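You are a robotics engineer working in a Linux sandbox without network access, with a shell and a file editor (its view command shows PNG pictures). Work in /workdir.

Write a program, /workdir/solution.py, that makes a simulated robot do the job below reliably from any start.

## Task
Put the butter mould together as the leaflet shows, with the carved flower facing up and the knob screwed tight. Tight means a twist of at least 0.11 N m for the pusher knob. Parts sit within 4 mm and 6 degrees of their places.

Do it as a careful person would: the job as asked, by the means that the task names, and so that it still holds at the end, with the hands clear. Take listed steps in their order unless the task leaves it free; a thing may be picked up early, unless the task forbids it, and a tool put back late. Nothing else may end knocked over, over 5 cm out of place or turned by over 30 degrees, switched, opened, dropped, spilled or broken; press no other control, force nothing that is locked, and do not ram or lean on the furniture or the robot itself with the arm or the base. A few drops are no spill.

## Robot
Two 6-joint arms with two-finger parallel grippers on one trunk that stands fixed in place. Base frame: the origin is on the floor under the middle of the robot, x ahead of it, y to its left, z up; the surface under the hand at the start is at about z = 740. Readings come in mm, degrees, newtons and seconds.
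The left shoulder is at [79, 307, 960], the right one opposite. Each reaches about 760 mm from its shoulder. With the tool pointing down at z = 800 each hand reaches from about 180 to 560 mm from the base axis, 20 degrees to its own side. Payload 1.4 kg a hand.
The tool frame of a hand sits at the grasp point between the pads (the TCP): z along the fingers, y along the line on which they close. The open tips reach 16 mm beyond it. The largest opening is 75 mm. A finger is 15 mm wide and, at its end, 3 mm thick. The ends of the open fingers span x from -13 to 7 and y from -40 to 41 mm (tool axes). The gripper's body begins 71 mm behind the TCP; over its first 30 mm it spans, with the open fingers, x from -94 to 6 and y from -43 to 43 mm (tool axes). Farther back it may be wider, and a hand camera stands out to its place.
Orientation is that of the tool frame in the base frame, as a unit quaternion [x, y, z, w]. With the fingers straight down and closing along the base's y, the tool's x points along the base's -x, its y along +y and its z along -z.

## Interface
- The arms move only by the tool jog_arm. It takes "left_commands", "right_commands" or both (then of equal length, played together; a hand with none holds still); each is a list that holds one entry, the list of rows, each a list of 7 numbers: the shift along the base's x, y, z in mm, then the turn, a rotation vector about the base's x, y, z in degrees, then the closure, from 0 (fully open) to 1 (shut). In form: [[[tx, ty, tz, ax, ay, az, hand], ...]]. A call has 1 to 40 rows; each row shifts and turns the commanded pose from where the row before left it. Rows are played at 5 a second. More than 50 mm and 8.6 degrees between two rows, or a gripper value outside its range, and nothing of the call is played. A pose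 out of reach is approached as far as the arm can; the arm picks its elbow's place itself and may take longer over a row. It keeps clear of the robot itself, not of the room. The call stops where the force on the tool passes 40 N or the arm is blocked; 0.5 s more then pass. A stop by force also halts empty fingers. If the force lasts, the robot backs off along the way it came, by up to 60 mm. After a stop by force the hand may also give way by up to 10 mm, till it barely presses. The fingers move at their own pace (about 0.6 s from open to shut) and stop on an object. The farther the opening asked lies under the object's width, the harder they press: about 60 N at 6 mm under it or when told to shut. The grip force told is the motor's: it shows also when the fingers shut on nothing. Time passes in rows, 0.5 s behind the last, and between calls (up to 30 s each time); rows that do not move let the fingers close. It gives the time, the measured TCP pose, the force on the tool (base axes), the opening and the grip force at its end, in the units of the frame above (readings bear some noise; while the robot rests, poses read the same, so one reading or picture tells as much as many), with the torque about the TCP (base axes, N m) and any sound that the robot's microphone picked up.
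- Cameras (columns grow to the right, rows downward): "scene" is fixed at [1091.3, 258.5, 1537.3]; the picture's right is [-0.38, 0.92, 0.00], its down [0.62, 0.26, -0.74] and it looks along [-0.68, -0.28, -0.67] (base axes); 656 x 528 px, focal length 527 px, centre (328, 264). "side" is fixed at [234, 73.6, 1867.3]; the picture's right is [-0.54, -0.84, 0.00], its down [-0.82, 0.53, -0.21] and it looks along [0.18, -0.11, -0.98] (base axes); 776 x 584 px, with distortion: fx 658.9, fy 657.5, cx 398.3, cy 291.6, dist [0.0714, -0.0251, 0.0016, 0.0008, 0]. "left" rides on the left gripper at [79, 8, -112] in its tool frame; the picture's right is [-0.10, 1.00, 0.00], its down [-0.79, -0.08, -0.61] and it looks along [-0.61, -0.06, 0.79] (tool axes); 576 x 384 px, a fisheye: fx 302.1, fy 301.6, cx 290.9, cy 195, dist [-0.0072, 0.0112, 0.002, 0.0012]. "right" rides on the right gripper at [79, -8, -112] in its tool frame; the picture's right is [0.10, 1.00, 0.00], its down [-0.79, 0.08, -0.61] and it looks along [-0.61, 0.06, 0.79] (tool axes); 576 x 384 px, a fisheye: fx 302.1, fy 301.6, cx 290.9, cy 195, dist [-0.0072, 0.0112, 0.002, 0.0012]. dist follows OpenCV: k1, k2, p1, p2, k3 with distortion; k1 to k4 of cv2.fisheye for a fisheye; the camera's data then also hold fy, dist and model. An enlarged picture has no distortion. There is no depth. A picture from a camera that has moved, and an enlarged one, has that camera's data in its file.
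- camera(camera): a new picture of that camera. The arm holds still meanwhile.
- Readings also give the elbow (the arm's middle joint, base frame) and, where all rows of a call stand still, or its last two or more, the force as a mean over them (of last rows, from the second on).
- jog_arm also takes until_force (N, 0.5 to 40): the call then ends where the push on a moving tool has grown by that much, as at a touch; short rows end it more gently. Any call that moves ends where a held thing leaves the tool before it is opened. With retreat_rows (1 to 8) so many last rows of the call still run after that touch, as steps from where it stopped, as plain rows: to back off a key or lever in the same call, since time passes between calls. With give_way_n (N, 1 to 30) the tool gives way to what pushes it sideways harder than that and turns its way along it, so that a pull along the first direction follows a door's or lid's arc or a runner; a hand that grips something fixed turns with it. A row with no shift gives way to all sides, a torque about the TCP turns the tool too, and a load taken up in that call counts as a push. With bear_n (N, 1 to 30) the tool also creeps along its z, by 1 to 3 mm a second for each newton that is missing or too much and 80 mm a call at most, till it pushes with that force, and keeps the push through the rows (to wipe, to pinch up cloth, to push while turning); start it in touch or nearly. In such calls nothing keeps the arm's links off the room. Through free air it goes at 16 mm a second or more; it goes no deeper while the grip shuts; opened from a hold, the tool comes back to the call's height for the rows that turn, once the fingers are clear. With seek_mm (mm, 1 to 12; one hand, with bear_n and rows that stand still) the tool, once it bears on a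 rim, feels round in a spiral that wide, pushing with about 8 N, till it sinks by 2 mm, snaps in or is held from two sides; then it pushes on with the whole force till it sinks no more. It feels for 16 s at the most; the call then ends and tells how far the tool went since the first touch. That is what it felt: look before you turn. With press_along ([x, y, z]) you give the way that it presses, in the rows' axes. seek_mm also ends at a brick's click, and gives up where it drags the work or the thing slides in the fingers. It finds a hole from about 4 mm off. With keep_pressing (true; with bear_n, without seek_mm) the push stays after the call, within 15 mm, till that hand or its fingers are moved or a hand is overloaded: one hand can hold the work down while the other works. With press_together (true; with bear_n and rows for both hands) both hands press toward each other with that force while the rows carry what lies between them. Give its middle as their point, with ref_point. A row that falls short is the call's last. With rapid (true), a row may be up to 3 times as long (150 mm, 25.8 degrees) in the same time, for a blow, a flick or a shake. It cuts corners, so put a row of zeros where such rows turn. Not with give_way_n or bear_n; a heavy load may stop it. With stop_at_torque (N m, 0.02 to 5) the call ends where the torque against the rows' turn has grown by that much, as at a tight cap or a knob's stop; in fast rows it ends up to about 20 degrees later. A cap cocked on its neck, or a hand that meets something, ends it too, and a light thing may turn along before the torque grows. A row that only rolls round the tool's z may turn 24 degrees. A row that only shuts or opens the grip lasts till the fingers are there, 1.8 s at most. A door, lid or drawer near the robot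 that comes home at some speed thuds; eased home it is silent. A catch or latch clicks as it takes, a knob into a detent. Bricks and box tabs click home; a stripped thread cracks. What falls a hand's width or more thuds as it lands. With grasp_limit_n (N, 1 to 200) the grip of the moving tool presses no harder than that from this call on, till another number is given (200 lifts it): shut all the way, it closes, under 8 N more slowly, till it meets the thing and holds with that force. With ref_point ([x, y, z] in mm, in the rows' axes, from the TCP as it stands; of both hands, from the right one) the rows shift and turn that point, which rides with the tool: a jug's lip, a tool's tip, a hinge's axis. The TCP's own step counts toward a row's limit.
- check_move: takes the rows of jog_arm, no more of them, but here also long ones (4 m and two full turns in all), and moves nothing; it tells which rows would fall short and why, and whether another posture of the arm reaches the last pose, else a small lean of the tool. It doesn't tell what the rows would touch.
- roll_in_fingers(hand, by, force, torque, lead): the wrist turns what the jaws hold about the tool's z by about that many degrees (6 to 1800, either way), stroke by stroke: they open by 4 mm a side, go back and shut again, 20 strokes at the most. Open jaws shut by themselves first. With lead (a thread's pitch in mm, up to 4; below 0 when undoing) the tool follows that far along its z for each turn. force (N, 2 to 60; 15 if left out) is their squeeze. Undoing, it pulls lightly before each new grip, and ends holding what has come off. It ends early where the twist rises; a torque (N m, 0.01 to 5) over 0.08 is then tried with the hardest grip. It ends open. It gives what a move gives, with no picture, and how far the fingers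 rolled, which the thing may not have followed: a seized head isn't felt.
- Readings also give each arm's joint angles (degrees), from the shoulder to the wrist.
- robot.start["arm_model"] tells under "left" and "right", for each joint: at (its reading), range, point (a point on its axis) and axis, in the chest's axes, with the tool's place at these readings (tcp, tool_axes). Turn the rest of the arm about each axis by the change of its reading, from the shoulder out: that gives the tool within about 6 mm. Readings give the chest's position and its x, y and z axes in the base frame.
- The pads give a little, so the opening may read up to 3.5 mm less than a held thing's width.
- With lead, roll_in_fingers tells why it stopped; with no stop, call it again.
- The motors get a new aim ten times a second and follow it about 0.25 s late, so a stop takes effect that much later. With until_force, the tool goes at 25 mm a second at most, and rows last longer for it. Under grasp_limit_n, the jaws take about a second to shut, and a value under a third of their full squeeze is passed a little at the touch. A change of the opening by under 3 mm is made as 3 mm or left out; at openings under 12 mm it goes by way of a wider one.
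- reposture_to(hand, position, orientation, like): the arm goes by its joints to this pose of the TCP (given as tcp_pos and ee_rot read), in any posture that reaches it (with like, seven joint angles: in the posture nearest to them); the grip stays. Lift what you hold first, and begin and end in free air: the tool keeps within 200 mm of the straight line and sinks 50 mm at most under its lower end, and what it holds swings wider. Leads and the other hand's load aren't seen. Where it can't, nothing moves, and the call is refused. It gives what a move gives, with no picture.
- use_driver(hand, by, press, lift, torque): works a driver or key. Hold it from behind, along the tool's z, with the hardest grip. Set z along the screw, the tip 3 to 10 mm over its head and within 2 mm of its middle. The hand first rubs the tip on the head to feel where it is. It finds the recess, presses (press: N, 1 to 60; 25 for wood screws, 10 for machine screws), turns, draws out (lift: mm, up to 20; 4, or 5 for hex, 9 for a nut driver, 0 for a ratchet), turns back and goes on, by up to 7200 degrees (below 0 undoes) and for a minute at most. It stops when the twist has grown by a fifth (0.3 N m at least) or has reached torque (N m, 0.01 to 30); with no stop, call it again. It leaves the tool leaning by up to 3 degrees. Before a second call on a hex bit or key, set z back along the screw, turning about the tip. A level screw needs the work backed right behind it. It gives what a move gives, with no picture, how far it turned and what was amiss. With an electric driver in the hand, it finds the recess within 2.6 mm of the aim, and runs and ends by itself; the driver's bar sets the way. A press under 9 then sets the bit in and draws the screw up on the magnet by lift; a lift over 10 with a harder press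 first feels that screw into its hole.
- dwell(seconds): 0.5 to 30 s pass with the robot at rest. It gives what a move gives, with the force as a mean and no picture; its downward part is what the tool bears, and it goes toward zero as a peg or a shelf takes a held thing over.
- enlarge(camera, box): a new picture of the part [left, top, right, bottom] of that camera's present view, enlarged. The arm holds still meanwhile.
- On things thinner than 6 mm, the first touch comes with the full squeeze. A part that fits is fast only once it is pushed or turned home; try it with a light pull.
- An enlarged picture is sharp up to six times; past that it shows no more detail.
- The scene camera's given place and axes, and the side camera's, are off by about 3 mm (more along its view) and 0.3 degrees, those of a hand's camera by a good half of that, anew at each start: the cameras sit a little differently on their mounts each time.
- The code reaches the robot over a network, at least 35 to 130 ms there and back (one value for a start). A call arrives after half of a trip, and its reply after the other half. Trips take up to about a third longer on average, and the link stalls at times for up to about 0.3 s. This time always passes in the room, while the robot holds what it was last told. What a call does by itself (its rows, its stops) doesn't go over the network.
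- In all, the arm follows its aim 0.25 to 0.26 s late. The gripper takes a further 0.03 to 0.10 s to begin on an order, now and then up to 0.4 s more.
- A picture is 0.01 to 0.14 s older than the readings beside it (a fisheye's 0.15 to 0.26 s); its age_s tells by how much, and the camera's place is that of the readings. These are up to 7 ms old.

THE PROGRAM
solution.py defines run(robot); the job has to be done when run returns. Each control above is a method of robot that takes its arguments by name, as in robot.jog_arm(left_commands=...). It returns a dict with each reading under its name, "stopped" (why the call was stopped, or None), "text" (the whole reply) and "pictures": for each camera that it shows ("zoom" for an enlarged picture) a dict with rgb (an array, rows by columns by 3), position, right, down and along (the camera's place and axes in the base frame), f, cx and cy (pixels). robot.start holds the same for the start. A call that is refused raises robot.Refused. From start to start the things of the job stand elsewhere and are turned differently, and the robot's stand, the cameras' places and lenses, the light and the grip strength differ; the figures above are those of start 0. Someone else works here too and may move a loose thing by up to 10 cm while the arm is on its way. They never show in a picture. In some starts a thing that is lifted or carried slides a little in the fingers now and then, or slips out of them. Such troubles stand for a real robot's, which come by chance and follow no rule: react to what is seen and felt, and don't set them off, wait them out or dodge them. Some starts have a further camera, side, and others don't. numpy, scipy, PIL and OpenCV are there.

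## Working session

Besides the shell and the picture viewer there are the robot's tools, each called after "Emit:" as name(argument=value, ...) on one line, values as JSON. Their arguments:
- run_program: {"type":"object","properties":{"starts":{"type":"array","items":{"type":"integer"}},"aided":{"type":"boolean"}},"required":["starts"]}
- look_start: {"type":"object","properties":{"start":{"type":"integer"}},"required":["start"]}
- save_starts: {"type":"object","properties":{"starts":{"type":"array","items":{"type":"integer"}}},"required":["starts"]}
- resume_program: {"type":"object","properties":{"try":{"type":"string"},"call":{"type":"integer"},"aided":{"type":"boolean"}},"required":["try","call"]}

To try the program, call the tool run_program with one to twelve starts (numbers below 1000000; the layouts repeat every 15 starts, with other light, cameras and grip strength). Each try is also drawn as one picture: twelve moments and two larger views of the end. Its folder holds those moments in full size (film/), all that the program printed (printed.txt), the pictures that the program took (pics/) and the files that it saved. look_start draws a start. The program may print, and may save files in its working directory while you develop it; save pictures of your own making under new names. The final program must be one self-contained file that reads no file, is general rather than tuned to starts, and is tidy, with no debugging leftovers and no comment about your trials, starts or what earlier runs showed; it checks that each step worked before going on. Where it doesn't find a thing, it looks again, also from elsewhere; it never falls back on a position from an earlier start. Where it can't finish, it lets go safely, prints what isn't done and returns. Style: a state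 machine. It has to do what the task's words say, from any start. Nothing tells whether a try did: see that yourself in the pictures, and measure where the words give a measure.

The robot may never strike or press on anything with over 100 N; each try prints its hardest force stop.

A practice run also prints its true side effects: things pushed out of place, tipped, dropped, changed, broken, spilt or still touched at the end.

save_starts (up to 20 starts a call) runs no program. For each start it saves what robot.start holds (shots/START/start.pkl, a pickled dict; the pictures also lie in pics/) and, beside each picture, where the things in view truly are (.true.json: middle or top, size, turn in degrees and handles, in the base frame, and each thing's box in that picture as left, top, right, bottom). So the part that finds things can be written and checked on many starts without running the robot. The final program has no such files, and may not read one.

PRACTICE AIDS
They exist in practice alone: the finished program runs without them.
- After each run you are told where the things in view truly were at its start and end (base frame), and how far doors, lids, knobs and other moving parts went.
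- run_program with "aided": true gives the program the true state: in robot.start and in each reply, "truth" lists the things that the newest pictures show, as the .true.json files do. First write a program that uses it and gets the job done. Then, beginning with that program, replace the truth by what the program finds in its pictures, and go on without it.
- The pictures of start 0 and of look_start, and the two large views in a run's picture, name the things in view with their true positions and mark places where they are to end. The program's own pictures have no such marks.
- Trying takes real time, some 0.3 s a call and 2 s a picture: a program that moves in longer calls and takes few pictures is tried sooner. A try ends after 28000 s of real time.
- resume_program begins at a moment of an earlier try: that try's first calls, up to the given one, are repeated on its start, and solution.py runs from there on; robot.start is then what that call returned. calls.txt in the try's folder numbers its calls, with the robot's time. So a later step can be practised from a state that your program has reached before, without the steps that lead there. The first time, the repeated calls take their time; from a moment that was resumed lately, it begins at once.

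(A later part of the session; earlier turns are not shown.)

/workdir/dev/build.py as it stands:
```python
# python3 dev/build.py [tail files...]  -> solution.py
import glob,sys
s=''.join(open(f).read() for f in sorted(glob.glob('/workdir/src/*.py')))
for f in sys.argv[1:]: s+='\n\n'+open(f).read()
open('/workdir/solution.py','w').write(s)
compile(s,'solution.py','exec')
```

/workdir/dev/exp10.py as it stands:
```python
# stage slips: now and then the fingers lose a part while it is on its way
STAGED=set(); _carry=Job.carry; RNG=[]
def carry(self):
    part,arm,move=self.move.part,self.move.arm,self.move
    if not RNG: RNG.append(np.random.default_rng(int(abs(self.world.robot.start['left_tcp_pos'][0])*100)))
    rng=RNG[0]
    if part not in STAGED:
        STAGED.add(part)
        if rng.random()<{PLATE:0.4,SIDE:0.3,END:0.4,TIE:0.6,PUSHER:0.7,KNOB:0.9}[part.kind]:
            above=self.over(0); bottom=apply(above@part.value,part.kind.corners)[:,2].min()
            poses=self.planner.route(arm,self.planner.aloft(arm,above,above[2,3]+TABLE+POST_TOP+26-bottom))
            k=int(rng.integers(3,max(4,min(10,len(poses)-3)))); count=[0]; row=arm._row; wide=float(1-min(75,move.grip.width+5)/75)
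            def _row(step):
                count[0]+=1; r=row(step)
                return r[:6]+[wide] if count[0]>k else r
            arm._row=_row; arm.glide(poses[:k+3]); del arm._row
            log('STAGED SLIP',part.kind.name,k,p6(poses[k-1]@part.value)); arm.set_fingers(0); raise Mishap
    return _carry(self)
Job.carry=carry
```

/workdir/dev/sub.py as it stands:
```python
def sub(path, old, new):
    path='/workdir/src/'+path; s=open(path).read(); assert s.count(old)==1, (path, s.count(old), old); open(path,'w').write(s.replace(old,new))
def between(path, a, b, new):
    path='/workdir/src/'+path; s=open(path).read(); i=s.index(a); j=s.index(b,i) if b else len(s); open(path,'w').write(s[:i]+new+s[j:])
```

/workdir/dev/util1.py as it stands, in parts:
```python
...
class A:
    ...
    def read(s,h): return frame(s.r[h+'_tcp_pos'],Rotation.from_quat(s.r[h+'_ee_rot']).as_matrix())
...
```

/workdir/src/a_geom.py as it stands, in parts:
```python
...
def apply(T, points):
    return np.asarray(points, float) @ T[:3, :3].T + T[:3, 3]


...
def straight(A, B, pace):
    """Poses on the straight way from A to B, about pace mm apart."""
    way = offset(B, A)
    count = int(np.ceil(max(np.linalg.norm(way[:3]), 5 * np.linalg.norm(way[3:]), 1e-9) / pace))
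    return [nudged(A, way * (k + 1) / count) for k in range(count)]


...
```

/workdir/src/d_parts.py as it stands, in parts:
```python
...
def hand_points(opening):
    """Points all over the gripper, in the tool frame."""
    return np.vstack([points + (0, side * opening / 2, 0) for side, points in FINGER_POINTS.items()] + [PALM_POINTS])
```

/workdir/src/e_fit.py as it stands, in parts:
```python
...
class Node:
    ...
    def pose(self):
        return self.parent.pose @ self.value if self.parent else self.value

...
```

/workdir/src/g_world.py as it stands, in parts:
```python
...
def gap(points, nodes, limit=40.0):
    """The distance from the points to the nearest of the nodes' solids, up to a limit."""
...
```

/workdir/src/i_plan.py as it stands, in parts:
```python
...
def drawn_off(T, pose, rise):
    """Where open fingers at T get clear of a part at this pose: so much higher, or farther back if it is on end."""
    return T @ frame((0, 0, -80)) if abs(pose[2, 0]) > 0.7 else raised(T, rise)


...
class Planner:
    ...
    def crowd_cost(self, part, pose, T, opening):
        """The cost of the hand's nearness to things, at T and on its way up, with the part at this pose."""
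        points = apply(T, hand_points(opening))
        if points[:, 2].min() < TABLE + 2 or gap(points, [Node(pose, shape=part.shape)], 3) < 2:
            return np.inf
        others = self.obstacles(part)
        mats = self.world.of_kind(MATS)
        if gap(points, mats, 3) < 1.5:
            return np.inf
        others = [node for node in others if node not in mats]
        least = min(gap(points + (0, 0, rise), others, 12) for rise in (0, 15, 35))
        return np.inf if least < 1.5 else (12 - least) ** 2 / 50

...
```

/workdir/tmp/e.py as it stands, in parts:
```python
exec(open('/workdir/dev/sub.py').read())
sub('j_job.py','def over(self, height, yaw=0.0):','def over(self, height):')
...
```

```bash
cd /workdir && (OMP_NUM_THREADS=1 timeout 560 python3 dev/dry.py dt 300 4 > /tmp/a.txt 2>&1 & OMP_NUM_THREADS=1 timeout 560 python3 dev/dry.py dt 310 4 > /tmp/b.txt 2>&1; wait); cut -c1-330 /tmp/a.txt /tmp/b.txt; sed -n '70,120p' dev/dry.py
```

```text
seed 300 start 20 layout 5 Not done: fit the tie bar, fit the pusher, fit the knob, screw the knob tight
     86s dropped side board at [477. 183.] MISHAP:carry>travel/1 search1 put_down1 put_down2*2 dropped end board at [ 441. -199.] MISHAP:carry>travel/4 search4 put_down4*2 dropped tie bar at [ 588. -491.] MISHAP:carry>travel/6 search6
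seed 301 start 21 layout 6 Done.
     66s dropped side board at [430. 105.] MISHAP:carry>travel/1 search1 put_down1 put_down2*2 dropped tie bar at [ 666. -293.] MISHAP:carry>travel/5 search5 put_down6*2 put_down8
seed 302 start 22 layout 7 Done.
     73s dropped side board at [491.  59.] MISHAP:carry>travel/1 search1 put_down2*2 dropped tie bar at [ 588. -264.] MISHAP:carry>travel/5 search5 put_down6*2
seed 303 start 23 layout 8 Done.
     101s dropped side board at [420. 158.] MISHAP:carry>travel/1 search1 put_down1 put_down2*3 dropped end board at [ 374. -354.] MISHAP:carry>travel/3 search3 put_down4 dropped tie bar at [ 526. -373.] MISHAP:carry>travel/5 search5 put_down6*2
seed 310 start 100 layout 10 Done.
     50s dropped side board at [552. 130.] MISHAP:carry>travel/1 search1 put_down2*2 dropped tie bar at [ 645. -292.] MISHAP:carry>travel/6 search6 put_down6*2 put_down8
seed 311 start 777 layout 12 Done.
     72s dropped side board at [500. 228.] MISHAP:carry>travel/1 search1 put_down2*3 dropped tie bar at [ 593. -320.] MISHAP:carry>travel/5 search5 put_down5 put_down6*2
seed 312 start 1001 layout 11 Done.
     90s dropped side board at [450. 145.] MISHAP:carry>travel/1 search1 put_down1 put_down2*2 dropped tie bar at [ 456. -178.] MISHAP:carry>travel/5 search5 put_down6 HIT-2@release/6:['fx'] HIT-11@release/6:['fx'] HIT-11@approach/6:['fx']*2 put_down6
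seed 313 start 20002 layout 7 Done.
     91s dropped side board at [515.  34.] MISHAP:carry>travel/1 search1 put_down2*2 dropped tie bar at [ 611. -248.] MISHAP:carry>travel/5 search5 put_down6*2
def set_pose(thing,T):
    T=min((T@spin(0,0,y) for y in np.arange(0,360,thing.kind.period or 360)),key=lambda T:np.linalg.norm(offset(T,thing.pose)[3:]))
    if not thing.kind.period and tilt_of(T)<20: T=frame(T[:3,3],thing.pose[:3,:3])
    thing.value=inv(thing.parent.pose)@T if thing.parent else T
def look(self,arm,things,points=None,views=1):
    unseen=[]
    for thing in things:
        for k,m in enumerate(self.family(thing)):
            t=min((t for t in self.robot.things if t.kind is m.kind),key=lambda t:np.linalg.norm(t.pose[:3,3]-m.pose[:3,3]))
            if np.linalg.norm(t.pose[:3,3]-m.pose[:3,3])<25: set_pose(m,t.pose)
            elif k==0: unseen.append(thing); break
    return unseen
World.look=look
def scan(self,cameras,tiles):
    w=self.world; self.raked=0
    for thing in w.missing:
        for t in w.robot.things:
            if t.kind is thing.kind and t.parent is None and t not in w.robot.held.values() and all(np.linalg.norm(o.pose[:3,3]-t.pose[:3,3])>5 for o in w.of_kind(t.kind)) and any((t.pose[:2,3]>a).all() and (t.pose[:2,3]<b).all() for a,b in tiles):
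                w.attach(thing,None,w.RESTING,t.pose); break
Job.scan=scan
Arm.FRICTION=np.zeros(6)
def traced(name):
    f=getattr(Job,name)
    def g(self):
        self.state=name; m=self.move
        if V: print('==',name,len(self.fitted),(m.part.kind.name,m.arm.name,gdesc(m.grip),m.seated,m.part.pose[:3,3].round()) if m and name=='approach' else '',self.world.robot.notes[-1:])
        if name in('rake','put_down','search'): self.world.robot.notes.append(name+str(len(self.fitted)))
        try: return f(self)
        except Mishap:
            self.world.robot.notes.append('MISHAP:%s/%d'%('>'.join(fr.name for fr in traceback.extract_tb(sys.exc_info()[2])[1:-1]),len(self.fitted))); raise
    g.__name__=name; setattr(Job,name,g)
_src=open('/workdir/src/j_job.py').read()
for _n in __import__('re').findall(r'def (\w+)\(self\)',_src[_src.index('# ---- the states'):]): traced(_n)
if __name__=='__main__':
    saved=sorted(int(f.split('/')[-2]) for f in glob.glob('/workdir/shots/*/start.pkl'))
    mode,a,b=sys.argv[1],int(sys.argv[2]),int(sys.argv[3])
    for seed in range(a,a+b):
        n=saved[seed%len(saved)]; robot=Dry(n,np.random.default_rng(seed),mode); t0=time.time()
        job=robot.job=Job(robot); print('seed',seed,'start',n,'layout',n%15,end=' ')
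        try: job.run(job.survey)
        except Exception: traceback.print_exc()
        notes=[k if c==1 else '%s*%d'%(k,c) for k,c in ((k,len(list(g))) for k,g in __import__('itertools').groupby(robot.notes))]
        print('     %ds'%(time.time()-t0),' '.join(notes),flush=True)
```

```bash
cd /workdir && python3 - <<'E'
exec(open('/workdir/dev/sub.py').read())
sub('i_plan.py','''        """The cost of the hand's nearness to things, at T and on its way up, with the part at this pose."""
        points = apply(T, hand_points(opening))
''','''        """The cost of the hand's nearness to things, at T and on its way out, with the part at this pose."""
        hand = hand_points(opening)
        points = apply(T, hand)
''')
sub('i_plan.py','''        least = min(gap(points + (0, 0, rise), others, 12) for rise in (0, 15, 35))
''','''        least = min(gap(apply(way, hand), others, 12) for way in [T, *straight(T, drawn_off(T, pose, 35), 20)])
''')
E
(OMP_NUM_THREADS=1 timeout 560 python3 dev/dry.py dt 312 1 > /tmp/a.txt 2>&1 & OMP_NUM_THREADS=1 timeout 560 python3 dev/dry.py mb 320 4 > /tmp/b.txt 2>&1; wait); cut -c1-330 /tmp/a.txt /tmp/b.txt; python3 dev/build.py dev/debug.py dev/exp10.py
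```

```text
seed 312 start 1001 layout 11 Done.
     144s dropped side board at [450. 145.] MISHAP:carry>travel/1 search1 put_down1 put_down2*2 dropped tie bar at [ 456. -178.] MISHAP:carry>travel/5 search5 put_down6*2
seed 320 start 5 layout 5 Done.
     44s shoved base board to [ 308.  -91. -160.] search2 put_down2*2
seed 321 start 6 layout 6 Done.
     33s put_down1 shoved base board to [ 497.  -45. -148.] search1 put_down1 put_down2 put_down4 put_down6 put_down8 short@release*5
seed 322 start 7 layout 7 Done.
     36s shoved base board to [ 481. -210.  126.] search1 put_down1 put_down2 put_down6
seed 323 start 8 layout 8 Done.
     29s put_down1 put_down2 shoved base board to [ 418. -218.   -4.] search2
```

Emit:
run_program(starts=[61,63,66,71], aided=true)

```text
start 61: the program ran to its end; ended at 774 s after 259 calls; force stops 2, the hardest at 45 N; side effects: mould side1 is still touched; picture: runs/025_start61/film.png
truly, at the start (base frame, mm): butter mould base middle [358.0, -139.0, 790.0], turned 1.0 degrees; carved flower plate middle [468.0, 138.0, 758.0], turned -14.0 degrees; grooved side board middle [488.0, 303.0, 779.0], turned 175.0 degrees; end board middle [430.0, -271.0, 779.0], turned -95.0 degrees; tie bar middle [610.0, -59.0, 747.0], turned 43.0 degrees; grooved side board middle [564.0, 145.0, 779.0], turned -85.0 degrees; end board middle [424.0, -340.0, 779.0], turned -95.0 degrees; tie bar middle [638.0, -344.0, 756.0], turned -10.0 degrees; butter pusher middle [426.0, -482.0, 785.0], turned -58.0 degrees; pusher knob middle [550.0, -329.0, 767.0], turned 163.0 degrees; mould parts board middle [520.0, 217.0, 744.0], turned -92.0 degrees; yellow t-shirt middle [571.0, 518.0, 772.0], its own corners (two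 of the hem, then the upper outer ends) [[575.0, 439.0, 741.0], [567.0, 511.0, 741.0], [669.0, 567.0, 741.0], [494.0, 463.0, 741.0]], the middle of its top edge [593.0, 602.0, 745.0], 21% lying open; mould fittings board middle [511.0, -378.0, 750.0], turned -95.0 degrees
truly, at the end (base frame, mm): butter mould base middle [486.0, -155.0, 791.0], turned -4.0 degrees; carved flower plate middle [490.0, -116.0, 749.0], turned -16.0 degrees; grooved side board middle [278.0, -448.0, 753.0], turned -137.0 degrees; end board middle [431.0, -270.0, 779.0], turned -95.0 degrees; tie bar middle [610.0, -59.0, 747.0], turned 43.0 degrees; grooved side board middle [145.0, -536.0, 982.0], turned -72.0 degrees; end board middle [428.0, -346.0, 779.0], turned -95.0 degrees; tie bar middle [638.0, -345.0, 756.0], turned -10.0 degrees; butter pusher middle [426.0, -482.0, 785.0], turned -58.0 degrees; pusher knob middle [550.0, -330.0, 767.0], turned 163.0 degrees
truly, parts that move: citrus press lever turns from 80 (shut) to 0 (open) degrees: 80 at the start, 80 to 80 on the way, 80 at the end; nut mill crank turns from 0 (shut) to 360 (open) degrees: -72000 at the start, -72000 to -72000 on the way, -72000 at the end
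Not done: fit the side board, fit the side board, fit the end board, fit the end board, fit the tie bar, fit the tie bar, fit the pusher, fit the knob, screw the knob tight

start 63: the program ran to its end; ended at 1340 s after 567 calls; force stops 0; side effects: none; picture: runs/025_start63/film.png
truly, at the start (base frame, mm): butter mould base middle [401.0, -139.0, 790.0], turned -152.0 degrees; carved flower plate middle [472.0, 56.0, 758.0], turned -165.0 degrees; grooved side board middle [554.0, 236.0, 779.0], turned -57.0 degrees; end board middle [467.0, -346.0, 779.0], turned -91.0 degrees; tie bar middle [668.0, -102.0, 747.0], turned 34.0 degrees; grooved side board middle [618.0, 125.0, 779.0], turned 168.0 degrees; end board middle [466.0, -416.0, 779.0], turned -91.0 degrees; tie bar middle [594.0, -437.0, 756.0], turned 90.0 degrees; butter pusher middle [440.0, -504.0, 785.0], turned -158.0 degrees; pusher knob middle [623.0, -521.0, 767.0], turned -24.0 degrees; yellow t-shirt middle [621.0, 468.0, 772.0], its own corners (two of the hem, then the upper outer ends) [[625.0, 389.0, 741.0], [617.0, 461.0, 741.0], [719.0, 517.0, 741.0], [544.0, 413.0, 741.0]], the middle of its top edge [643.0, 552.0, 745.0], 21% lying open; mould parts board middle [549.0, 152.0, 744.0], turned -99.0 degrees
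truly, at the end (base frame, mm): butter mould base middle [401.0, -139.0, 790.0], turned -152.0 degrees; carved flower plate middle [401.0, -138.0, 769.0], turned 28.0 degrees; grooved side board middle [384.0, -106.0, 790.0], turned -152.0 degrees; end board middle [457.0, -110.0, 790.0], turned 28.0 degrees; tie bar middle [471.0, -101.0, 827.0], turned 28.0 degrees; grooved side board middle [418.0, -171.0, 790.0], turned 28.0 degrees; end board middle [347.0, -167.0, 790.0], turned -152.0 degrees; tie bar middle [330.0, -178.0, 827.0], turned 28.0 degrees; butter pusher middle [403.0, -138.0, 814.0], turned 26.0 degrees; pusher knob middle [403.0, -138.0, 858.0], turned 103.0 degrees
truly, parts that move: citrus press lever turns from 80 (shut) to 0 (open) degrees: 80 at the start, 80 to 80 on the way, 80 at the end; nut mill crank turns from 0 (shut) to 360 (open) degrees: -72000 at the start, -72000 to -72000 on the way, -72000 at the end
Done.

start 66: the program ran to its end; ended at 1100 s after 498 calls; force stops 0; side effects: none; picture: runs/025_start66/film.png
truly, at the start (base frame, mm): butter mould base middle [489.0, -97.0, 790.0], turned -130.0 degrees; carved flower plate middle [471.0, 111.0, 758.0], turned 70.0 degrees; grooved side board middle [587.0, 288.0, 779.0], turned 174.0 degrees; end board middle [483.0, -293.0, 779.0], turned -87.0 degrees; tie bar middle [656.0, -294.0, 756.0], turned -72.0 degrees; grooved side board middle [583.0, 213.0, 779.0], turned -5.0 degrees; end board middle [486.0, -363.0, 779.0], turned -87.0 degrees; tie bar middle [648.0, -466.0, 756.0], turned 86.0 degrees; butter pusher middle [466.0, -457.0, 785.0], turned 162.0 degrees; pusher knob middle [652.0, -529.0, 767.0], turned 43.0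 degrees; mould parts board middle [617.0, 201.0, 744.0], turned -93.0 degrees
truly, at the end (base frame, mm): butter mould base middle [489.0, -97.0, 790.0], turned -130.0 degrees; carved flower plate middle [490.0, -97.0, 769.0], turned 50.0 degrees; grooved side board middle [461.0, -73.0, 790.0], turned -130.0 degrees; end board middle [450.0, -144.0, 790.0], turned -130.0 degrees; tie bar middle [542.0, -36.0, 827.0], turned -130.0 degrees; grooved side board middle [517.0, -120.0, 790.0], turned 50.0 degrees; end board middle [530.0, -50.0, 790.0], turned -130.0 degrees; tie bar middle [438.0, -158.0, 827.0], turned 50.0 degrees; butter pusher middle [490.0, -96.0, 814.0], turned -132.0 degrees; pusher knob middle [490.0, -96.0, 858.0], turned 167.0 degrees
truly, parts that move: citrus press lever turns from 80 (shut) to 0 (open) degrees: 80 at the start, 80 to 80 on the way, 80 at the end; nut mill crank turns from 0 (shut) to 360 (open) degrees: -72000 at the start, -72000 to -72000 on the way, -72000 at the end
Done.

start 71: the program ran to its end; ended at 991 s after 426 calls; force stops 0; side effects: none; picture: runs/025_start71/film.png
truly, at the start (base frame, mm): butter mould base middle [311.0, -142.0, 790.0], turned 4.0 degrees; carved flower plate middle [409.0, 108.0, 758.0], turned 123.0 degrees; grooved side board middle [485.0, 300.0, 779.0], turned 177.0 degrees; end board middle [416.0, -277.0, 779.0], turned -91.0 degrees; tie bar middle [554.0, -128.0, 747.0], turned 108.0 degrees; grooved side board middle [590.0, 142.0, 779.0], turned -82.0 degrees; end board middle [415.0, -347.0, 779.0], turned -91.0 degrees; tie bar middle [483.0, -229.0, 756.0], turned 5.0 degrees; butter pusher middle [403.0, -486.0, 785.0],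 turned -140.0 degrees; pusher knob middle [528.0, -406.0, 767.0], turned 27.0 degrees; mould parts board middle [520.0, 215.0, 744.0], turned -90.0 degrees; yellow t-shirt middle [571.0, 518.0, 772.0], its own corners (two of the hem, then the upper outer ends) [[575.0, 439.0, 741.0], [567.0, 511.0, 741.0], [669.0, 567.0, 741.0], [494.0, 463.0, 741.0]], the middle of its top edge [593.0, 602.0, 745.0], 21% lying open; mould fittings board middle [505.0, -377.0, 750.0], turned -91.0 degrees
truly, at the end (base frame, mm): butter mould base middle [311.0, -142.0, 790.0], turned 4.0 degrees; carved flower plate middle [311.0, -142.0, 769.0], turned -176.0 degrees; grooved side board middle [308.0, -106.0, 790.0], turned -176.0 degrees; end board middle [372.0, -138.0, 790.0], turned 4.0 degrees; tie bar middle [231.0, -148.0, 827.0], turned -176.0 degrees; grooved side board middle [313.0, -178.0, 790.0], turned 4.0 degrees; end board middle [248.0, -145.0, 790.0], turned 3.0 degrees; tie bar middle [390.0, -137.0, 827.0], turned -176.0 degrees; butter pusher middle [309.0, -142.0, 814.0], turned 2.0 degrees; pusher knob middle [309.0, -142.0, 858.0], turned 174.0 degrees
truly, parts that move: citrus press lever turns from 80 (shut) to 0 (open) degrees: 80 at the start, 80 to 80 on the way, 80 at the end
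Done.
```

```bash
cd /workdir && python3 dev/brief.py 025 | cut -c1-260; grep -h STAGED runs/025*/log.txt
```

```text
## 025_start61 survey@0 found(many)miss[] 
  [8] flowe l yaw-0 tilt-28 z21 seat: SOUND#18 recover@19 search@21 found(flowe)miss[] 
  [24] flowe r yaw-0 tilt-10 z21 seat: carry@36 align@39 insert@44 
  [51] side  l yaw-0 tilt-20 z47 seat: recover@63 search@64 found(side )miss[] 
  [67] side  l yaw-0 tilt10 z47 spot: search@71 found()miss['side board'] found(side )miss[] 
  [81] side  r yaw48 tilt-0 z30 spot: search@85 found()miss['side board'] found(side )miss[] 
  [95] side  r yaw48 tilt-0 z30 spot: search@99 found()miss['side board'] found(side )miss[] 
  [109] side  r yaw48 tilt-0 z30 spot: search@113 found(side )miss[] 
  [116] side  r yaw48 tilt-0 z30 spot: search@120 found()miss['side board'] found(side )miss[] 
  [130] side  r yaw48 tilt-0 z30 spot: search@134 found(side )miss[] 
  [137] side  l yaw132 tilt0 z30 spot: carry@154 SOUND#155 put_down@157 
  [164] side  r yaw180 tilt-55 sh-0 z41 spot: carry@174 put_down@177 
  [184] side  r yaw180 tilt-0 z46 seat: carry@193 align@196 insert@201 STOP#206 MISHAP:insert recover@206 carry@209 align@212 insert@219 STOP#224 MISHAP:insert recover@224 carry@227 search@231 found()miss['base board'] found()miss['base board'] found()miss['ba
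## 025_start63 survey@0 found(many)miss[] 
  [8] flowe r yaw180 tilt-28 z21 seat: recover@19 search@20 found(flowe)miss[] 
  [23] flowe r yaw180 tilt-10 z21 seat: carry@32 align@35 insert@40 
  [47] side  l yaw180 tilt-20 z47 spot: carry@57 put_down@59 
  [66] side  r yaw-0 tilt-0 z46 seat: carry@76 align@79 insert@82 
  [91] side  l yaw-0 tilt-35 z47 spot: carry@101 put_down@104 
  [111] side  r yaw180 tilt-0 z46 seat: carry@121 align@124 insert@127 
  [136] end b r yaw180 tilt-20 z53 seat: SOUND#147 recover@148 search@149 found(end b)miss[] 
  [152] end b r yaw180 tilt-10 sh-5 z59 seat: 
  [155] end b r yaw180 tilt-10 sh-5 z59 seat: SOUND#165 recover@166 
  [167] end b r yaw-135 tilt90 z31 spot: carry@176 put_down@179 
  [186] end b l yaw90 tilt55 z19 spot: carry@197 put_down@199 
  [206] end b r yaw180 tilt-10 sh-10 z53 seat: carry@217 align@220 insert@235 search@245 found(end b)miss[] 
  [248] end b r yaw-135 tilt90 z31 spot: carry@259 put_down@261 
  [268] end b l yaw90 tilt55 z19 spot: carry@278 put_down@280 
  [287] end b r yaw180 tilt-10 sh-10 z53 seat: carry@298 align@301 insert@313 
  [324] tie b r yaw180 tilt-28 z20 seat: SOUND#334 recover@335 search@337 found(tie b)miss[] 
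  [340] tie b r yaw-0 tilt-20 z20 seat: carry@349 align@352 insert@355 
  [362] tie b l yaw114 tilt-0 sh19 z26 spot: rake@372 search@375 found(tie b)miss[] 
  [378] tie b l yaw-0 tilt-47 sh28 z19 seat: carry@387 align@390 insert@393 
  [400] pushe r yaw90 tilt-0 z48 seat: carry@410 align@413 insert@416 
  [423] knob r yaw165 tilt-35 z28 seat: SOUND#438 recover@439 search@441 found(knob)miss[] 
  [444] knob r yaw135 tilt-35 z28 seat: MISHAP:descend recover@449 search@450 found(knob)miss[] 
  [453] knob r yaw165 tilt-42 z28 spot: carry@462 put_down@465 
  [472] knob r yaw180 tilt-0 z27 seat: carry@483 align@486 thread@493 reach_knob@500 screw*9 tighten@558 finish@565
## 025_start66 survey@0 found(many)miss[] 
  [8] flowe r yaw180 tilt-35 z21 seat: recover@19 search@21 found(flowe)miss[] 
  [24] flowe r yaw180 tilt-42 z21 seat: carry@33 align@36 insert@41 
  [48] side  l yaw-0 tilt-20 z47 spot: carry@63 put_down@65 
  [72] side  r yaw-0 tilt-10 z47 seat: carry@82 align@85 insert@95 
  [104] side  l yaw180 tilt-20 z47 spot: carry@114 put_down@116 
  [123] side  r yaw180 tilt-20 z47 seat: carry@133 align@136 insert@139 
  [148] end b r yaw180 tilt-20 z53 seat: recover@159 search@160 found(end b)miss[] 
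  [163] end b r yaw-90 tilt42 z35 spot: carry@172 put_down@174 
  [181] end b r yaw180 tilt-10 sh-5 z59 seat: carry@191 align@194 insert@199 
  [210] end b l yaw180 tilt-35 sh5 z59 seat: carry@220 align@223 insert@235 align@237 insert@248 
  [260] tie b r yaw180 tilt-35 z20 seat: recover@272 search@274 found(tie b)miss[] 
  [277] tie b r yaw180 tilt-42 sh8 z20 seat: carry@286 align@289 insert@294 
  [301] tie b r yaw-176 tilt-38 sh61 z24 spot: rake@307 search@310 found(tie b)miss[] 
  [313] tie b r yaw180 tilt-47 z19 seat: carry@322 align@325 insert@332 
  [339] pushe r yaw-105 tilt-0 z48 seat: recover@350 search@351 found(pushe)miss[] 
  [354] pushe r yaw75 tilt-0 z48 seat: carry@363 align@366 insert@371 
  [378] knob r yaw165 tilt-42 z28 spot: SOUND#388 recover@389 search@390 found(knob)miss[] 
  [393] knob r yaw180 tilt-35 z28 seat: carry@406 align@409 thread@416 reach_knob@424 screw*10 tighten@489 finish@496
## 025_start71 survey@0 found(many)miss[] 
  [8] flowe l yaw-0 tilt-10 z21 seat: recover@19 search@21 found(flowe)miss[] 
  [24] flowe l yaw-0 tilt-10 sh10 z21 seat: carry@33 align@36 insert@41 align@43 insert@46 
  [53] side  l yaw-0 tilt-10 z47 seat: carry@62 align@65 insert@68 
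  [77] side  l yaw180 tilt-0 z46 skew24 spot: recover@88 search@89 found(side )miss[] 
  [92] side  l yaw48 tilt-0 z30 spot: carry@102 put_down@105 
  [112] side  r yaw0 tilt55 z19 spot: carry@122 put_down@124 
  [131] side  r yaw180 tilt-0 z46 seat: carry@140 align@143 insert@150 
  [159] end b r yaw180 tilt-20 z53 seat: carry@168 align@171 insert@178 
  [190] end b r yaw180 tilt-20 z53 seat: carry@201 align@204 insert@207 
  [220] tie b r yaw180 tilt-0 z19 seat: SOUND#230 recover@231 search@233 found(tie b)miss[] 
  [236] tie b r yaw-0 tilt-0 z19 seat: carry@245 align@249 insert@252 
  [260] tie b r yaw180 tilt-20 z20 seat: carry@269 align@272 insert@279 
  [286] pushe r yaw90 tilt-0 z48 seat: carry@295 align@298 insert@308 
  [315] knob r yaw-105 tilt-0 z27 seat: SOUND#325 recover@326 search@327 found(knob)miss[] 
  [330] knob r yaw-165 tilt-0 z27 seat: carry@339 align@343 thread@349 reach_knob@356 screw*9 tighten@417 finish@424
STAGED SLIP flower plate 6 [466.5  78.1 860.6   2.6   0.3 169.7]
STAGED SLIP side board 6 [490.6 234.1 859.4   2.7   0.9 176.4]
STAGED SLIP flower plate 9 [451.1 -77.4 875.1  -0.    0.8  24. ]
STAGED SLIP end board 5 [ 464.3 -377.3  857.     2.     2.    -7.4]
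STAGED SLIP end board 6 [ 445.3 -291.3  860.1   -7.6   -0.9  -15. ]
STAGED SLIP tie bar 7 [ 560.  -338.7  862.6    4.     6.7  -13.4]
STAGED SLIP knob 5 [ 617.6 -472.5  855.4   -1.     3.1   17.5]
STAGED SLIP flower plate 3 [469.9 111.9 836.5   0.5  -0.2  70.5]
STAGED SLIP end board 4 [ 482.8 -352.8  855.6    0.8   -0.4    1.9]
STAGED SLIP tie bar 6 [ 605.3 -238.5  857.7    2.     6.3    4.9]
STAGED SLIP pusher 3 [ 462.7 -453.7  838.6    0.4    0.3  162.1]
STAGED SLIP knob 8 [ 655.5 -396.6  867.4   -0.2    0.2   15.7]
STAGED SLIP flower plate 3 [406.6 107.8 838.6  -0.1   0.2 123.5]
STAGED SLIP side board 8 [507.2  83.8 852.5   7.4 -14.5 -53.5]
STAGED SLIP tie bar 5 [ 460.3 -205.6  858.4    0.6    0.5   93.7]
STAGED SLIP knob 9 [ 467.6 -254.5  876.1   -0.3    0.2   25.9]
```

View /workdir/runs/025_start61/film.png

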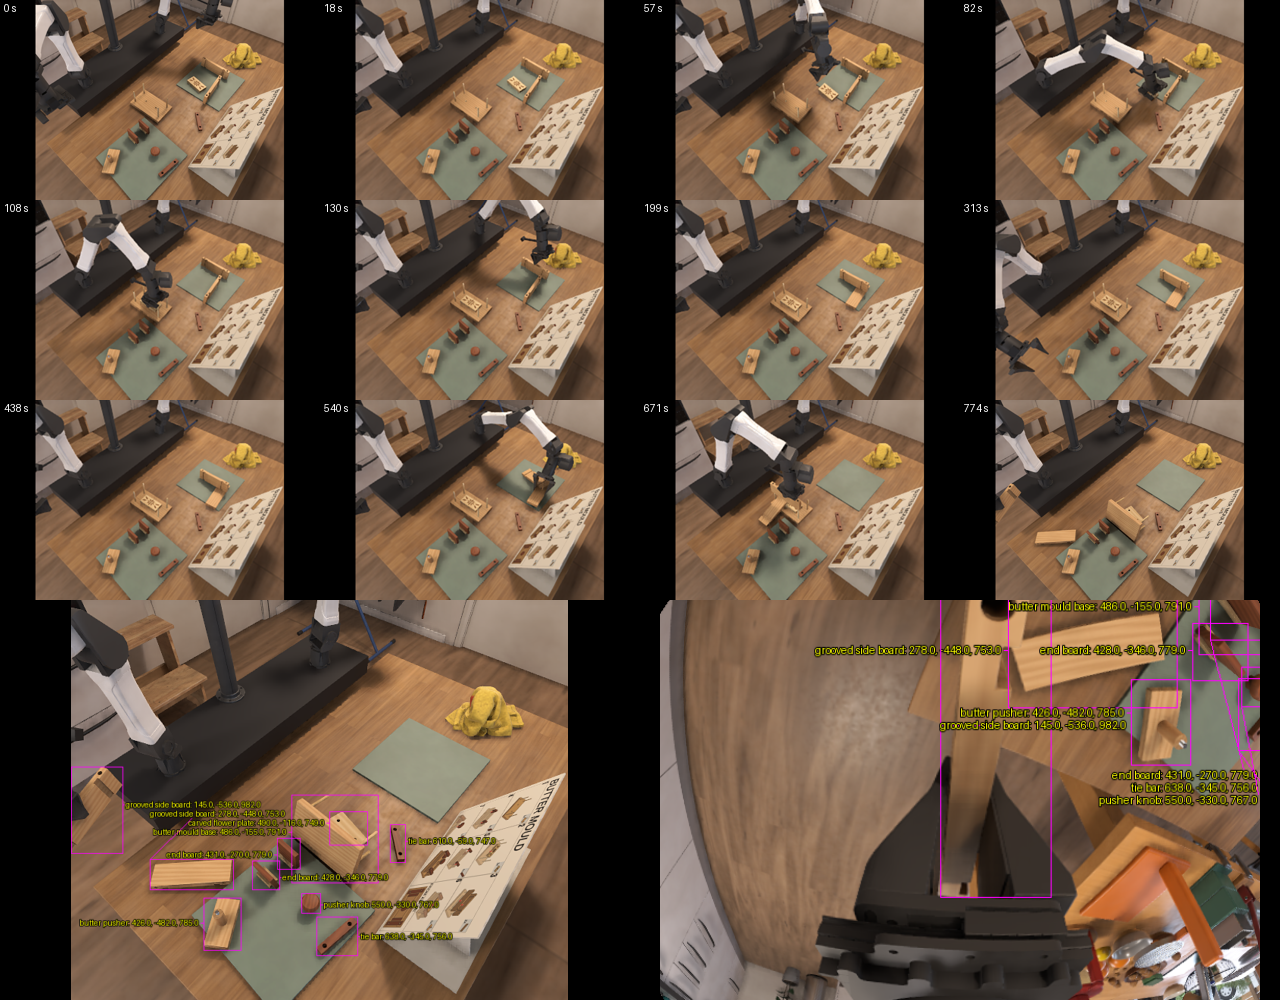

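```bash
cd /workdir && sed -n '/STAGED SLIP side/,/== grasp fitted=1 n=15/p' runs/025_start61/log.txt | grep -v jog_arm | cut -c1-170 | head -90
```

```text
STAGED SLIP side board 6 [490.6 234.1 859.4   2.7   0.9 176.4]
== recover fitted=1 n=63 real=296 
== choose fitted=1 n=64 real=298 
== search fitted=1 n=64 real=298 
  FOUND [('side ', np.float64(0.64), [568.0, 147.0, 757.0])] missing []
== choose fitted=1 n=67 real=316 
== approach fitted=1 n=67 real=318 ('side board', 'left', 'yaw-0 tilt10 sh0 z47 skew0', 'spot', array([280.,  80.,  90.]))
     @69 le          side b 0.15/0 d [0. 0. 0. 0. 0. 0.] err[-42.7  -1.8  22. ] y1 t0/90 1.0s
     @70 le+sc       side b 0.14/0 d [0. 0. 0. 0. 0. 0.] err[-42.7  -1.8  22. ] y1 t0/90 2.1s
     @71 le+sc+si    side b 0.11/0 d [0. 0. 0. 0. 0. 0.] err[-42.7  -1.8  22. ] y1 t0/90 1.3s
== search fitted=1 n=71 real=348 
  FOUND [] missing ['side board']
  FOUND [('side ', np.float64(0.63), [390.0, -559.0, 756.0])] missing []
== choose fitted=1 n=81 real=445 
== approach fitted=1 n=81 real=457 ('side board', 'right', 'yaw48 tilt-0 sh0 z30 skew0', 'spot', array([385., -26., -30.]))
     @83 ri          side b 0.66/0 d [-13.    0.   33.9  -2.5   1.6  -0.9] err[-225.1 -737.3   33.5] y-95 t90/90 0.9s
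     @84 ri+si       side b 0.32/-1 d [0. 0. 0. 0. 0. 0.] err[-211.6 -737.3   -1.8] y-94 t92/90 2.0s
     @85 ri+si+sc    side b 0.43/0 d [0. 0. 0. 0. 0. 0.] err[-211.6 -737.3   -1.8] y-94 t92/90 1.0s
== search fitted=1 n=85 real=495 
  FOUND [] missing ['side board']
  FOUND [('side ', np.float64(0.64), [370.0, -550.0, 764.0])] missing []
== choose fitted=1 n=95 real=600 
== approach fitted=1 n=95 real=613 ('side board', 'right', 'yaw48 tilt-0 sh0 z30 skew0', 'spot', array([385., -26., -30.]))
     @97 ri          side b 0.60/0 d [ -1.5 -10.   -2.6 -14.3  -0.7  -1.4] err[-232.5 -738.1    4.9] y-93 t88/90 0.8s
     @98 ri+sc       side b 0.48/0 d [0. 0. 0. 0. 0. 0.] err[-230.3 -727.3    0.2] y-92 t103/90 1.8s
     @99 ri+sc+si    side b 0.30/0 d [0. 0. 0. 0. 0. 0.] err[-230.3 -727.3    0.2] y-92 t103/90 1.2s
== search fitted=1 n=99 real=650 
  FOUND [] missing ['side board']
  FOUND [('side ', np.float64(0.6), [371.0, -551.0, 760.0])] missing []
== choose fitted=1 n=109 real=767 
== approach fitted=1 n=109 real=776 ('side board', 'right', 'yaw48 tilt-0 sh0 z30 skew0', 'spot', array([385., -26., -30.]))
     @111 ri          side b 0.60/0 d [  0.2 -11.   -7.3 -11.7  -5.2  -0.7] err[-229.9 -740.1   -3.3] y-92 t89/90 1.0s
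     @112 ri+sc       side b 0.48/0 d [0. 0. 0. 0. 0. 0.] err[-229.9 -728.6   -2.2] y-92 t101/90 2.1s
     @113 ri+sc+si    side b 0.34/0 d [0. 0. 0. 0. 0. 0.] err[-229.9 -728.6   -2.2] y-92 t101/90 1.3s
== search fitted=1 n=113 real=816 
  FOUND [('side ', np.float64(0.57), [499.0, -564.0, 767.0])] missing []
== choose fitted=1 n=116 real=832 
== approach fitted=1 n=116 real=845 ('side board', 'right', 'yaw48 tilt-0 sh0 z30 skew0', 'spot', array([385., -26., -30.]))
     @118 ri          side b 0.59/0 d [-5.6 -0.2 15.9 -1.2  7.8 -1. ] err[-109.5 -742.3   28.3] y-97 t85/90 0.9s
     @119 ri+si       side b 0.50/0 d [0. 0. 0. 0. 0. 0.] err[-103.7 -742.1   11.8] y-95 t86/90 2.1s
     @120 ri+si+sc    side b 0.36/0 d [0. 0. 0. 0. 0. 0.] err[-103.7 -742.1   11.8] y-95 t86/90 2.2s
== search fitted=1 n=120 real=875 
  FOUND [] missing ['side board']
  FOUND [('side ', np.float64(0.64), [391.0, -559.0, 760.0])] missing []
== choose fitted=1 n=130 real=941 
== approach fitted=1 n=130 real=953 ('side board', 'right', 'yaw48 tilt-0 sh0 z30 skew0', 'spot', array([385., -26., -30.]))
     @132 ri          side b 0.67/0 d [ 1.9 -1.  25.5 -5.3  3.4 -0.5] err[-209.1 -738.1   29.9] y-95 t86/90 1.0s
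     @133 ri+si       side b 0.36/-1 d [0. 0. 0. 0. 0. 0.] err[-210.7 -737.1    1.6] y-94 t92/90 2.2s
     @134 ri+si+sc    side b 0.40/0 d [0. 0. 0. 0. 0. 0.] err[-210.7 -737.1    1.6] y-94 t92/90 1.2s
== search fitted=1 n=134 real=992 
  FOUND [('side ', np.float64(0.58), [361.0, -561.0, 739.0])] missing []
== choose fitted=1 n=137 real=1030 
== approach fitted=1 n=137 real=1034 ('side board', 'left', 'yaw132 tilt0 sh0 z30 skew0', 'spot', array([ 386.,  -15., -120.]))
     @140 le          side b 0.33/0 d [0. 0. 0. 0. 0. 0.] err[-6.6  0.3 -0. ] y1 t90/90 0.9s
     @141 le+sc       side b 0.53/1 d [0. 0. 0. 0. 0. 0.] err[-6.6  0.3 -0. ] y1 t90/90 2.0s
     @142 le+sc+si    side b 0.78/1 d [ 1.1 -1.3  0.1 -0.  -0.1  0.1] err[-5.4 -1.   0.1] y1 t90/90 1.2s
== descend fitted=1 n=142 real=1081 
     @144 le          side b 0.28/-1 d [0. 0. 0. 0. 0. 0.] err[-5.4 -1.   0.1] y1 t90/90 1.1s
     @145 le+sc       side b 0.54/1 d [0. 0. 0. 0. 0. 0.] err[-5.4 -1.   0.1] y1 t90/90 3.1s
     @146 le+sc+si    side b 0.89/2 d [-1.7  0.3  0.  -0.  -0.   0.1] err[-7.2 -0.6  0.1] y1 t90/90 1.2s
     @148 le          side b 0.61/0 d [ 13.3  -0.8 -14.3   8.6  -5.5   8.6] err[  5.3   2.8 -10.6] y10 t83/90 1.1s
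     @149 le+sc       side b 0.67/1 d [ 0.3 -0.2  0.  -0.   0.  -0. ] err[-6.8 -0.8  0.2] y1 t90/90 2.0s
== grasp fitted=1 n=149 real=1112 
== lift fitted=1 n=150 real=1118 
     @152 le          side b 0.45/-1 d [0. 0. 0. 0. 0. 0.] err[-8.7 -2.2  2.1] y0 t90/89 0.9s
     @153 le+sc       side b 0.53/0 d [0. 0. 0. 0. 0. 0.] err[-8.7 -2.2  2.1] y0 t90/89 1.9s
     @154 le+sc+si    side b 0.65/1 d [ 1.2  0.6  2.2 -0.3  1.6  1.2] err[-7.1 -1.6  1.3] y-0 t89/89 1.2s
== carry fitted=1 n=154 real=1134 
     @156 le          base b 0.51/0 d [ 1.1 -3.2 -0.1  0.  -0.2 -2.5] err[-9.4 -3.5  0.4] y1 t0/0 0.6s
     @156 le          side b 0.64/0 d [-0.9 -0.4 -1.   1.3 -1.7 -0.5] err[-12.8  -3.8  -0.5] y1 t90/90 0.7s
     @157 le+si       base b 0.48/1 d [ 3.3 -2.5  0.   0.1  0.1 -2.8] err[-6.9 -2.9  0.5] y0 t0/0 1.3s
     @157 le+si       side b 0.73/1 d [-1.3 -0.8 -2.   1.6 -1.8 -0.5] err[-7.5 -2.5  0.8] y2 t90/90 1.7s
== put_down fitted=1 n=157 real=1160 
     @160 le+si       side b 0.81/2 d [-0.1  0.   0.  -0.  -0.  -0. ] err[-8.2 -3.1  0.3] y5 t90/90 1.9s
== release fitted=1 n=161 real=1179 
== choose fitted=1 n=164 real=1188 
== approach fitted=1 n=164 real=1189 ('side board', 'right', 'yaw180 tilt-55 sh-0 z41 skew0', 'spot', array([360.,   0.,   0.]))
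     @167 ri          side b 0.77/1 d [-3.3  1.4  0.  -0.   0.1 -0.8] err[-9.8 -1.   0. ] y-75 t90/90 1.2s
== descend fitted=1 n=167 real=1209 
     @169 ri          side b 0.74/1 d [-0.   0.1  0.   0.   0.   0. ] err[-9.9 -1.   0. ] y-77 t90/90 0.9s
     @171 ri          side b 0.91/1 d [-0.2  0.6 -0.   0.   0.   0.1] err[-10.   -0.4   0.1] y-95 t90/90 1.1s
== grasp fitted=1 n=171 real=1221 
== lift fitted=1 n=172 real=1225 
     @174 ri          side b 0.86/1 d [ 1.   0.1  0.2  0.5  1.  -0.6] err[-8.9 -1.7 -0. ] y165 t91/90 1.0s
== carry fitted=1 n=174 real=1230 
     @176 ri          base b 0.60/1 d [-0.6  0.   0.1  0.   0.  -0. ] err[-7.1 -2.8  0.7] y0 t0/0 0.6s
     @176 ri          side b 0.82/0 d [-0.   0.3 -0.1 -0.2  0.  -0.4] err[-7.5 -1.4 -0.4] y1 t2/1 0.6s
     @177 ri+sc       base b 0.55/2 d [-0.8  0.1  0.  -0.  -0.1 -0. ] err[-7.4 -2.7  0.6] y0 t0/0 0.8s
     @177 ri+sc       side b 0.80/2 d [-1.  -0.1 -0.3  0.1 -0.9  0.3] err[-7.8 -1.5  0.3] y1 t1/1 1.1s
== put_down fitted=1 n=177 real=1248 
```

```bash
cd /workdir && sed -n '/== insert fitted=1 n=201/,$p' runs/025_start61/log.txt | cut -c1-200 | grep -v FOUND | awk 'NR<24 || NR>50' | head -70
```

```text
== insert fitted=1 n=201 real=1319 
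   #202 jog_arm r 26 rows [ 0.1 -1.5 -9.7 -0.6 -0.1 -0.2]  t 646.9 p [360.1, -171.5, 878.7] F [-0.6, -0.2, 0.1] w 15.4 57.9  
     @203 ri          base b 0.58/1 d [ 0.3 -0.5 -0.  -0.  -0.  -0.1] err[-7.6 -2.7  0.4] y0 t0/0 0.5s
     @203 ri          side b 0.86/1 d [-0.1  0.   0.3  0.  -0.1  0. ] err[-6.9 -2.8 -0.1] y0 t0/0 0.5s
  misfit [74.2  0.4  0.2] [-0.1 -0.1 74.   0.2 -0.1  0.2] true [-0.7 -0.  74.5]
   #204 jog_arm r 9 rows [  0.3   0.5 -31.1  -0.2   0.2  -0.6]  t 650.5 p [360.6, -171.3, 847.9] F [-0.2, 0.3, 0.8] w 15.4 58.1  
     @205 ri          base b 0.55/1 d [ 0.1  0.1 -0.   0.   0.   0.1] err[-7.5 -2.6  0.4] y0 t0/0 0.3s
     @205 ri          side b 0.89/1 d [ 0.1 -0.  -0.1  0.1  0.1 -0. ] err[-6.7 -2.7 -0.5] y0 t0/0 0.4s
  misfit [44.   0.4  0.3] [-0.3 -0.2 43.6 -0.2  0.2 -0.1] true [-0.7 -0.  44.5]
   #206 jog_arm r 12 rows [  0.1   0.  -45.2   0.1  -0.2   0. ]  t 654.8 p [360.2, -172.2, 836.2] F [1.3, 0.0, 5.4] w 15.4 58.0 stopped in row 10 (right hand): the force on the tool passed its limit a
MISHAP [('insert', 2098), ('slide', 1838), ('glide', 1832)]
== recover fitted=1 n=206 real=1348 
== lift fitted=1 n=206 real=1348 
   #207 jog_arm r 8 rows [ 0.2 -0.1 57.2  0.1 -0.2 -0. ]  t 657.0 p [361.4, -173.9, 888.2] F [0.3, -1.1, -9.0] w 15.4 58.3  stops so far: 1, the hardest at 44 N
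     @208 ri          side b 0.86/0 d [ 0.7 -0.3 -1.1  0.3  1.3 -0.1] err[-7.8 -2.2  1.5] y0 t2/2 0.4s
     @209 ri+sc       side b 0.87/1 d [ 0.9 -0.3 -0.5  0.4  1.5 -0.1] err[-7.6 -1.9  0.2] y0 t2/2 1.2s
== carry fitted=1 n=209 real=1357 
   #210 jog_arm r 5 rows [-1.7  3.4 24.6  1.2 -1.7  0.1]  t 660.5 p [357.0, -170.8, 915.8] F [0.6, -0.9, -2.9] w 15.4 58.6  stops so far: 1, the hardest at 44 N
     @212 ri+sc       base b 0.65/2 d [ 1.5 -0.3 -0.   0.1  0.1  0.5] err[-8.8 -0.7  0.4] y1 t0/0 0.6s
     @212 ri+sc       side b 0.82/2 d [ 0.3  0.1 -0.3 -0.1  0.3 -0.1] err[-7.4 -1.7  0.6] y1 t1/1 0.8s
== align fitted=1 n=212 real=1367 
  misfit [112.3   6.7   0.6] [ -6.5   1.2 111.8   0.5   0.4  -0.2] true [ -6.8   1.7 111.5]
   #213 jog_arm r 5 rows [  6.3  -2.3 -28.7  -0.8  -0.4   0.4]  t 664.0 p [360.9, -171.7, 890.3] F [-0.1, -0.7, -0.4] w 15.4 58.0  stops so far: 1, the hardest at 44 N
== carry fitted=1 n=227 real=1434 
   #228 jog_arm r 5 rows [-1.2  2.  26.   0.2 -2.1  0.1]  t 691.2 p [362.7, -172.4, 912.6] F [1.6, -0.3, -8.0] w 15.4 57.3  stops so far: 2, the hardest at 45 N
     @230 ri+sc       base b 0.17/0 d [0. 0. 0. 0. 0. 0.] err[ -7.5   1.1 -72.7] y-0 t0/2 1.2s
     @230 ri+sc       side b 0.87/2 d [ 0.1 -0.1 -0.2  0.1  0.  -0. ] err[-7.9 -1.1  0.7] y0 t1/0 1.0s
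     @231 ri+sc+si    base b 0.12/0 d [0. 0. 0. 0. 0. 0.] err[ -8.5   0.1 -72.7] y-0 t0/2 0.8s
     @231 ri+sc+si    side b 0.87/3 d [ 0.  -0.1 -0.2  0.1  0.  -0. ] err[-7.6 -1.3 -0.2] y0 t0/0 0.8s
== search fitted=1 n=231 real=1452 
   #235 jog_arm r 21 rows [-222.3 -373.3   87.     0.6    1.6  -71. ]  t 709.2 p [136.7, -551.4, 1001.3] F [0.0, -3.4, -4.6] w 15.4 57.8  stops so far: 2, the hardest at 45 N
   #242 jog_arm r 23 rows [231.  429.4 -63.8   0.8  -0.4  99.9]  t 720.6 p [372.6, -113.2, 937.4] F [-4.9, -2.6, -6.6] w 15.4 58.2  stops so far: 2, the hardest at 45 N
   #244 jog_arm r 6 rows [ -5.5 -19.7  40.1   4.1  -9.7  -0.6]  t 725.8 p [361.9, -135.0, 977.4] F [3.9, 3.3, -3.7] w 15.4 58.4  stops so far: 2, the hardest at 45 N
   #246 jog_arm r 14 rows [ 110.3 -265.1   -1.2    0.6   -1.2  -42. ]  t 731.9 p [473.2, -399.5, 978.7] F [2.4, -0.2, 1.3] w 15.4 58.3  stops so far: 2, the hardest at 45 N
   #248 jog_arm r 17 rows [-332.7 -146.1   22.     6.1    7.4  -57.1]  t 737.9 p [140.4, -547.7, 1000.4] F [1.1, -3.3, 0.5] w 15.4 58.2  stops so far: 2, the hardest at 45 N
   #249 jog_arm l 18 rows [ 355.2 -352.8  -20.1    4.2   -8.9  -84. ]  t 742.1 p [492.4, 199.5, 978.8] F [-4.8, 1.0, -2.4] w 75.0 0.1  stops so far: 2, the hardest at 45 N
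   #251 jog_arm l 18 rows [-356.1  350.8   20.2   -3.7    8.3   83.5]  t 747.5 p [135.6, 550.3, 996.7] F [1.3, 3.6, 1.6] w 75.0 0.0  stops so far: 2, the hardest at 45 N
   #252 jog_arm r 26 rows [389.9 407.3 -32.7  -8.1 -16.6  89. ]  t 753.4 p [529.3, -138.5, 968.2] F [0.2, 0.1, 0.1] w 15.4 58.6  stops so far: 2, the hardest at 45 N
   #254 jog_arm r 26 rows [-389.7 -407.    32.1    7.5   15.7  -89.1]  t 761.1 p [140.8, -548.2, 1000.2] F [1.0, 0.4, -1.3] w 15.4 57.6  stops so far: 2, the hardest at 45 N
   #255 jog_arm l 19 rows [ 171.3 -464.5  -19.1   -0.2   -2.2 -110.8]  t 765.6 p [305.8, 87.8, 979.3] F [-2.5, 1.3, -0.2] w 75.0 0.0  stops so far: 2, the hardest at 45 N
== give_up fitted=1 n=256 real=1612 
   #257 jog_arm l 4 rows [0. 0. 0. 0. 0. 0.] {'grasp_limit_n': 200} t 768.0 p [305.9, 87.8, 979.3] F [-1.2, 2.4, -1.1] w 75.0 0.1  stops so far: 2, the hardest at 45 N
   #258 jog_arm l 3 rows [ 0. -0.  0. -0.  0.  0.]  t 769.2 p [305.9, 87.8, 979.3] F [-1.4, 2.7, 0.4] w 75.0 0.2  stops so far: 2, the hardest at 45 N
   #259 jog_arm l 19 rows [-169.4  462.8   19.1    1.6   -0.8  110.8]  t 773.7 p [137.0, 549.7, 996.9] F [-0.4, -0.1, -1.8] w 75.0 0.0  stops so far: 2, the hardest at 45 N
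```

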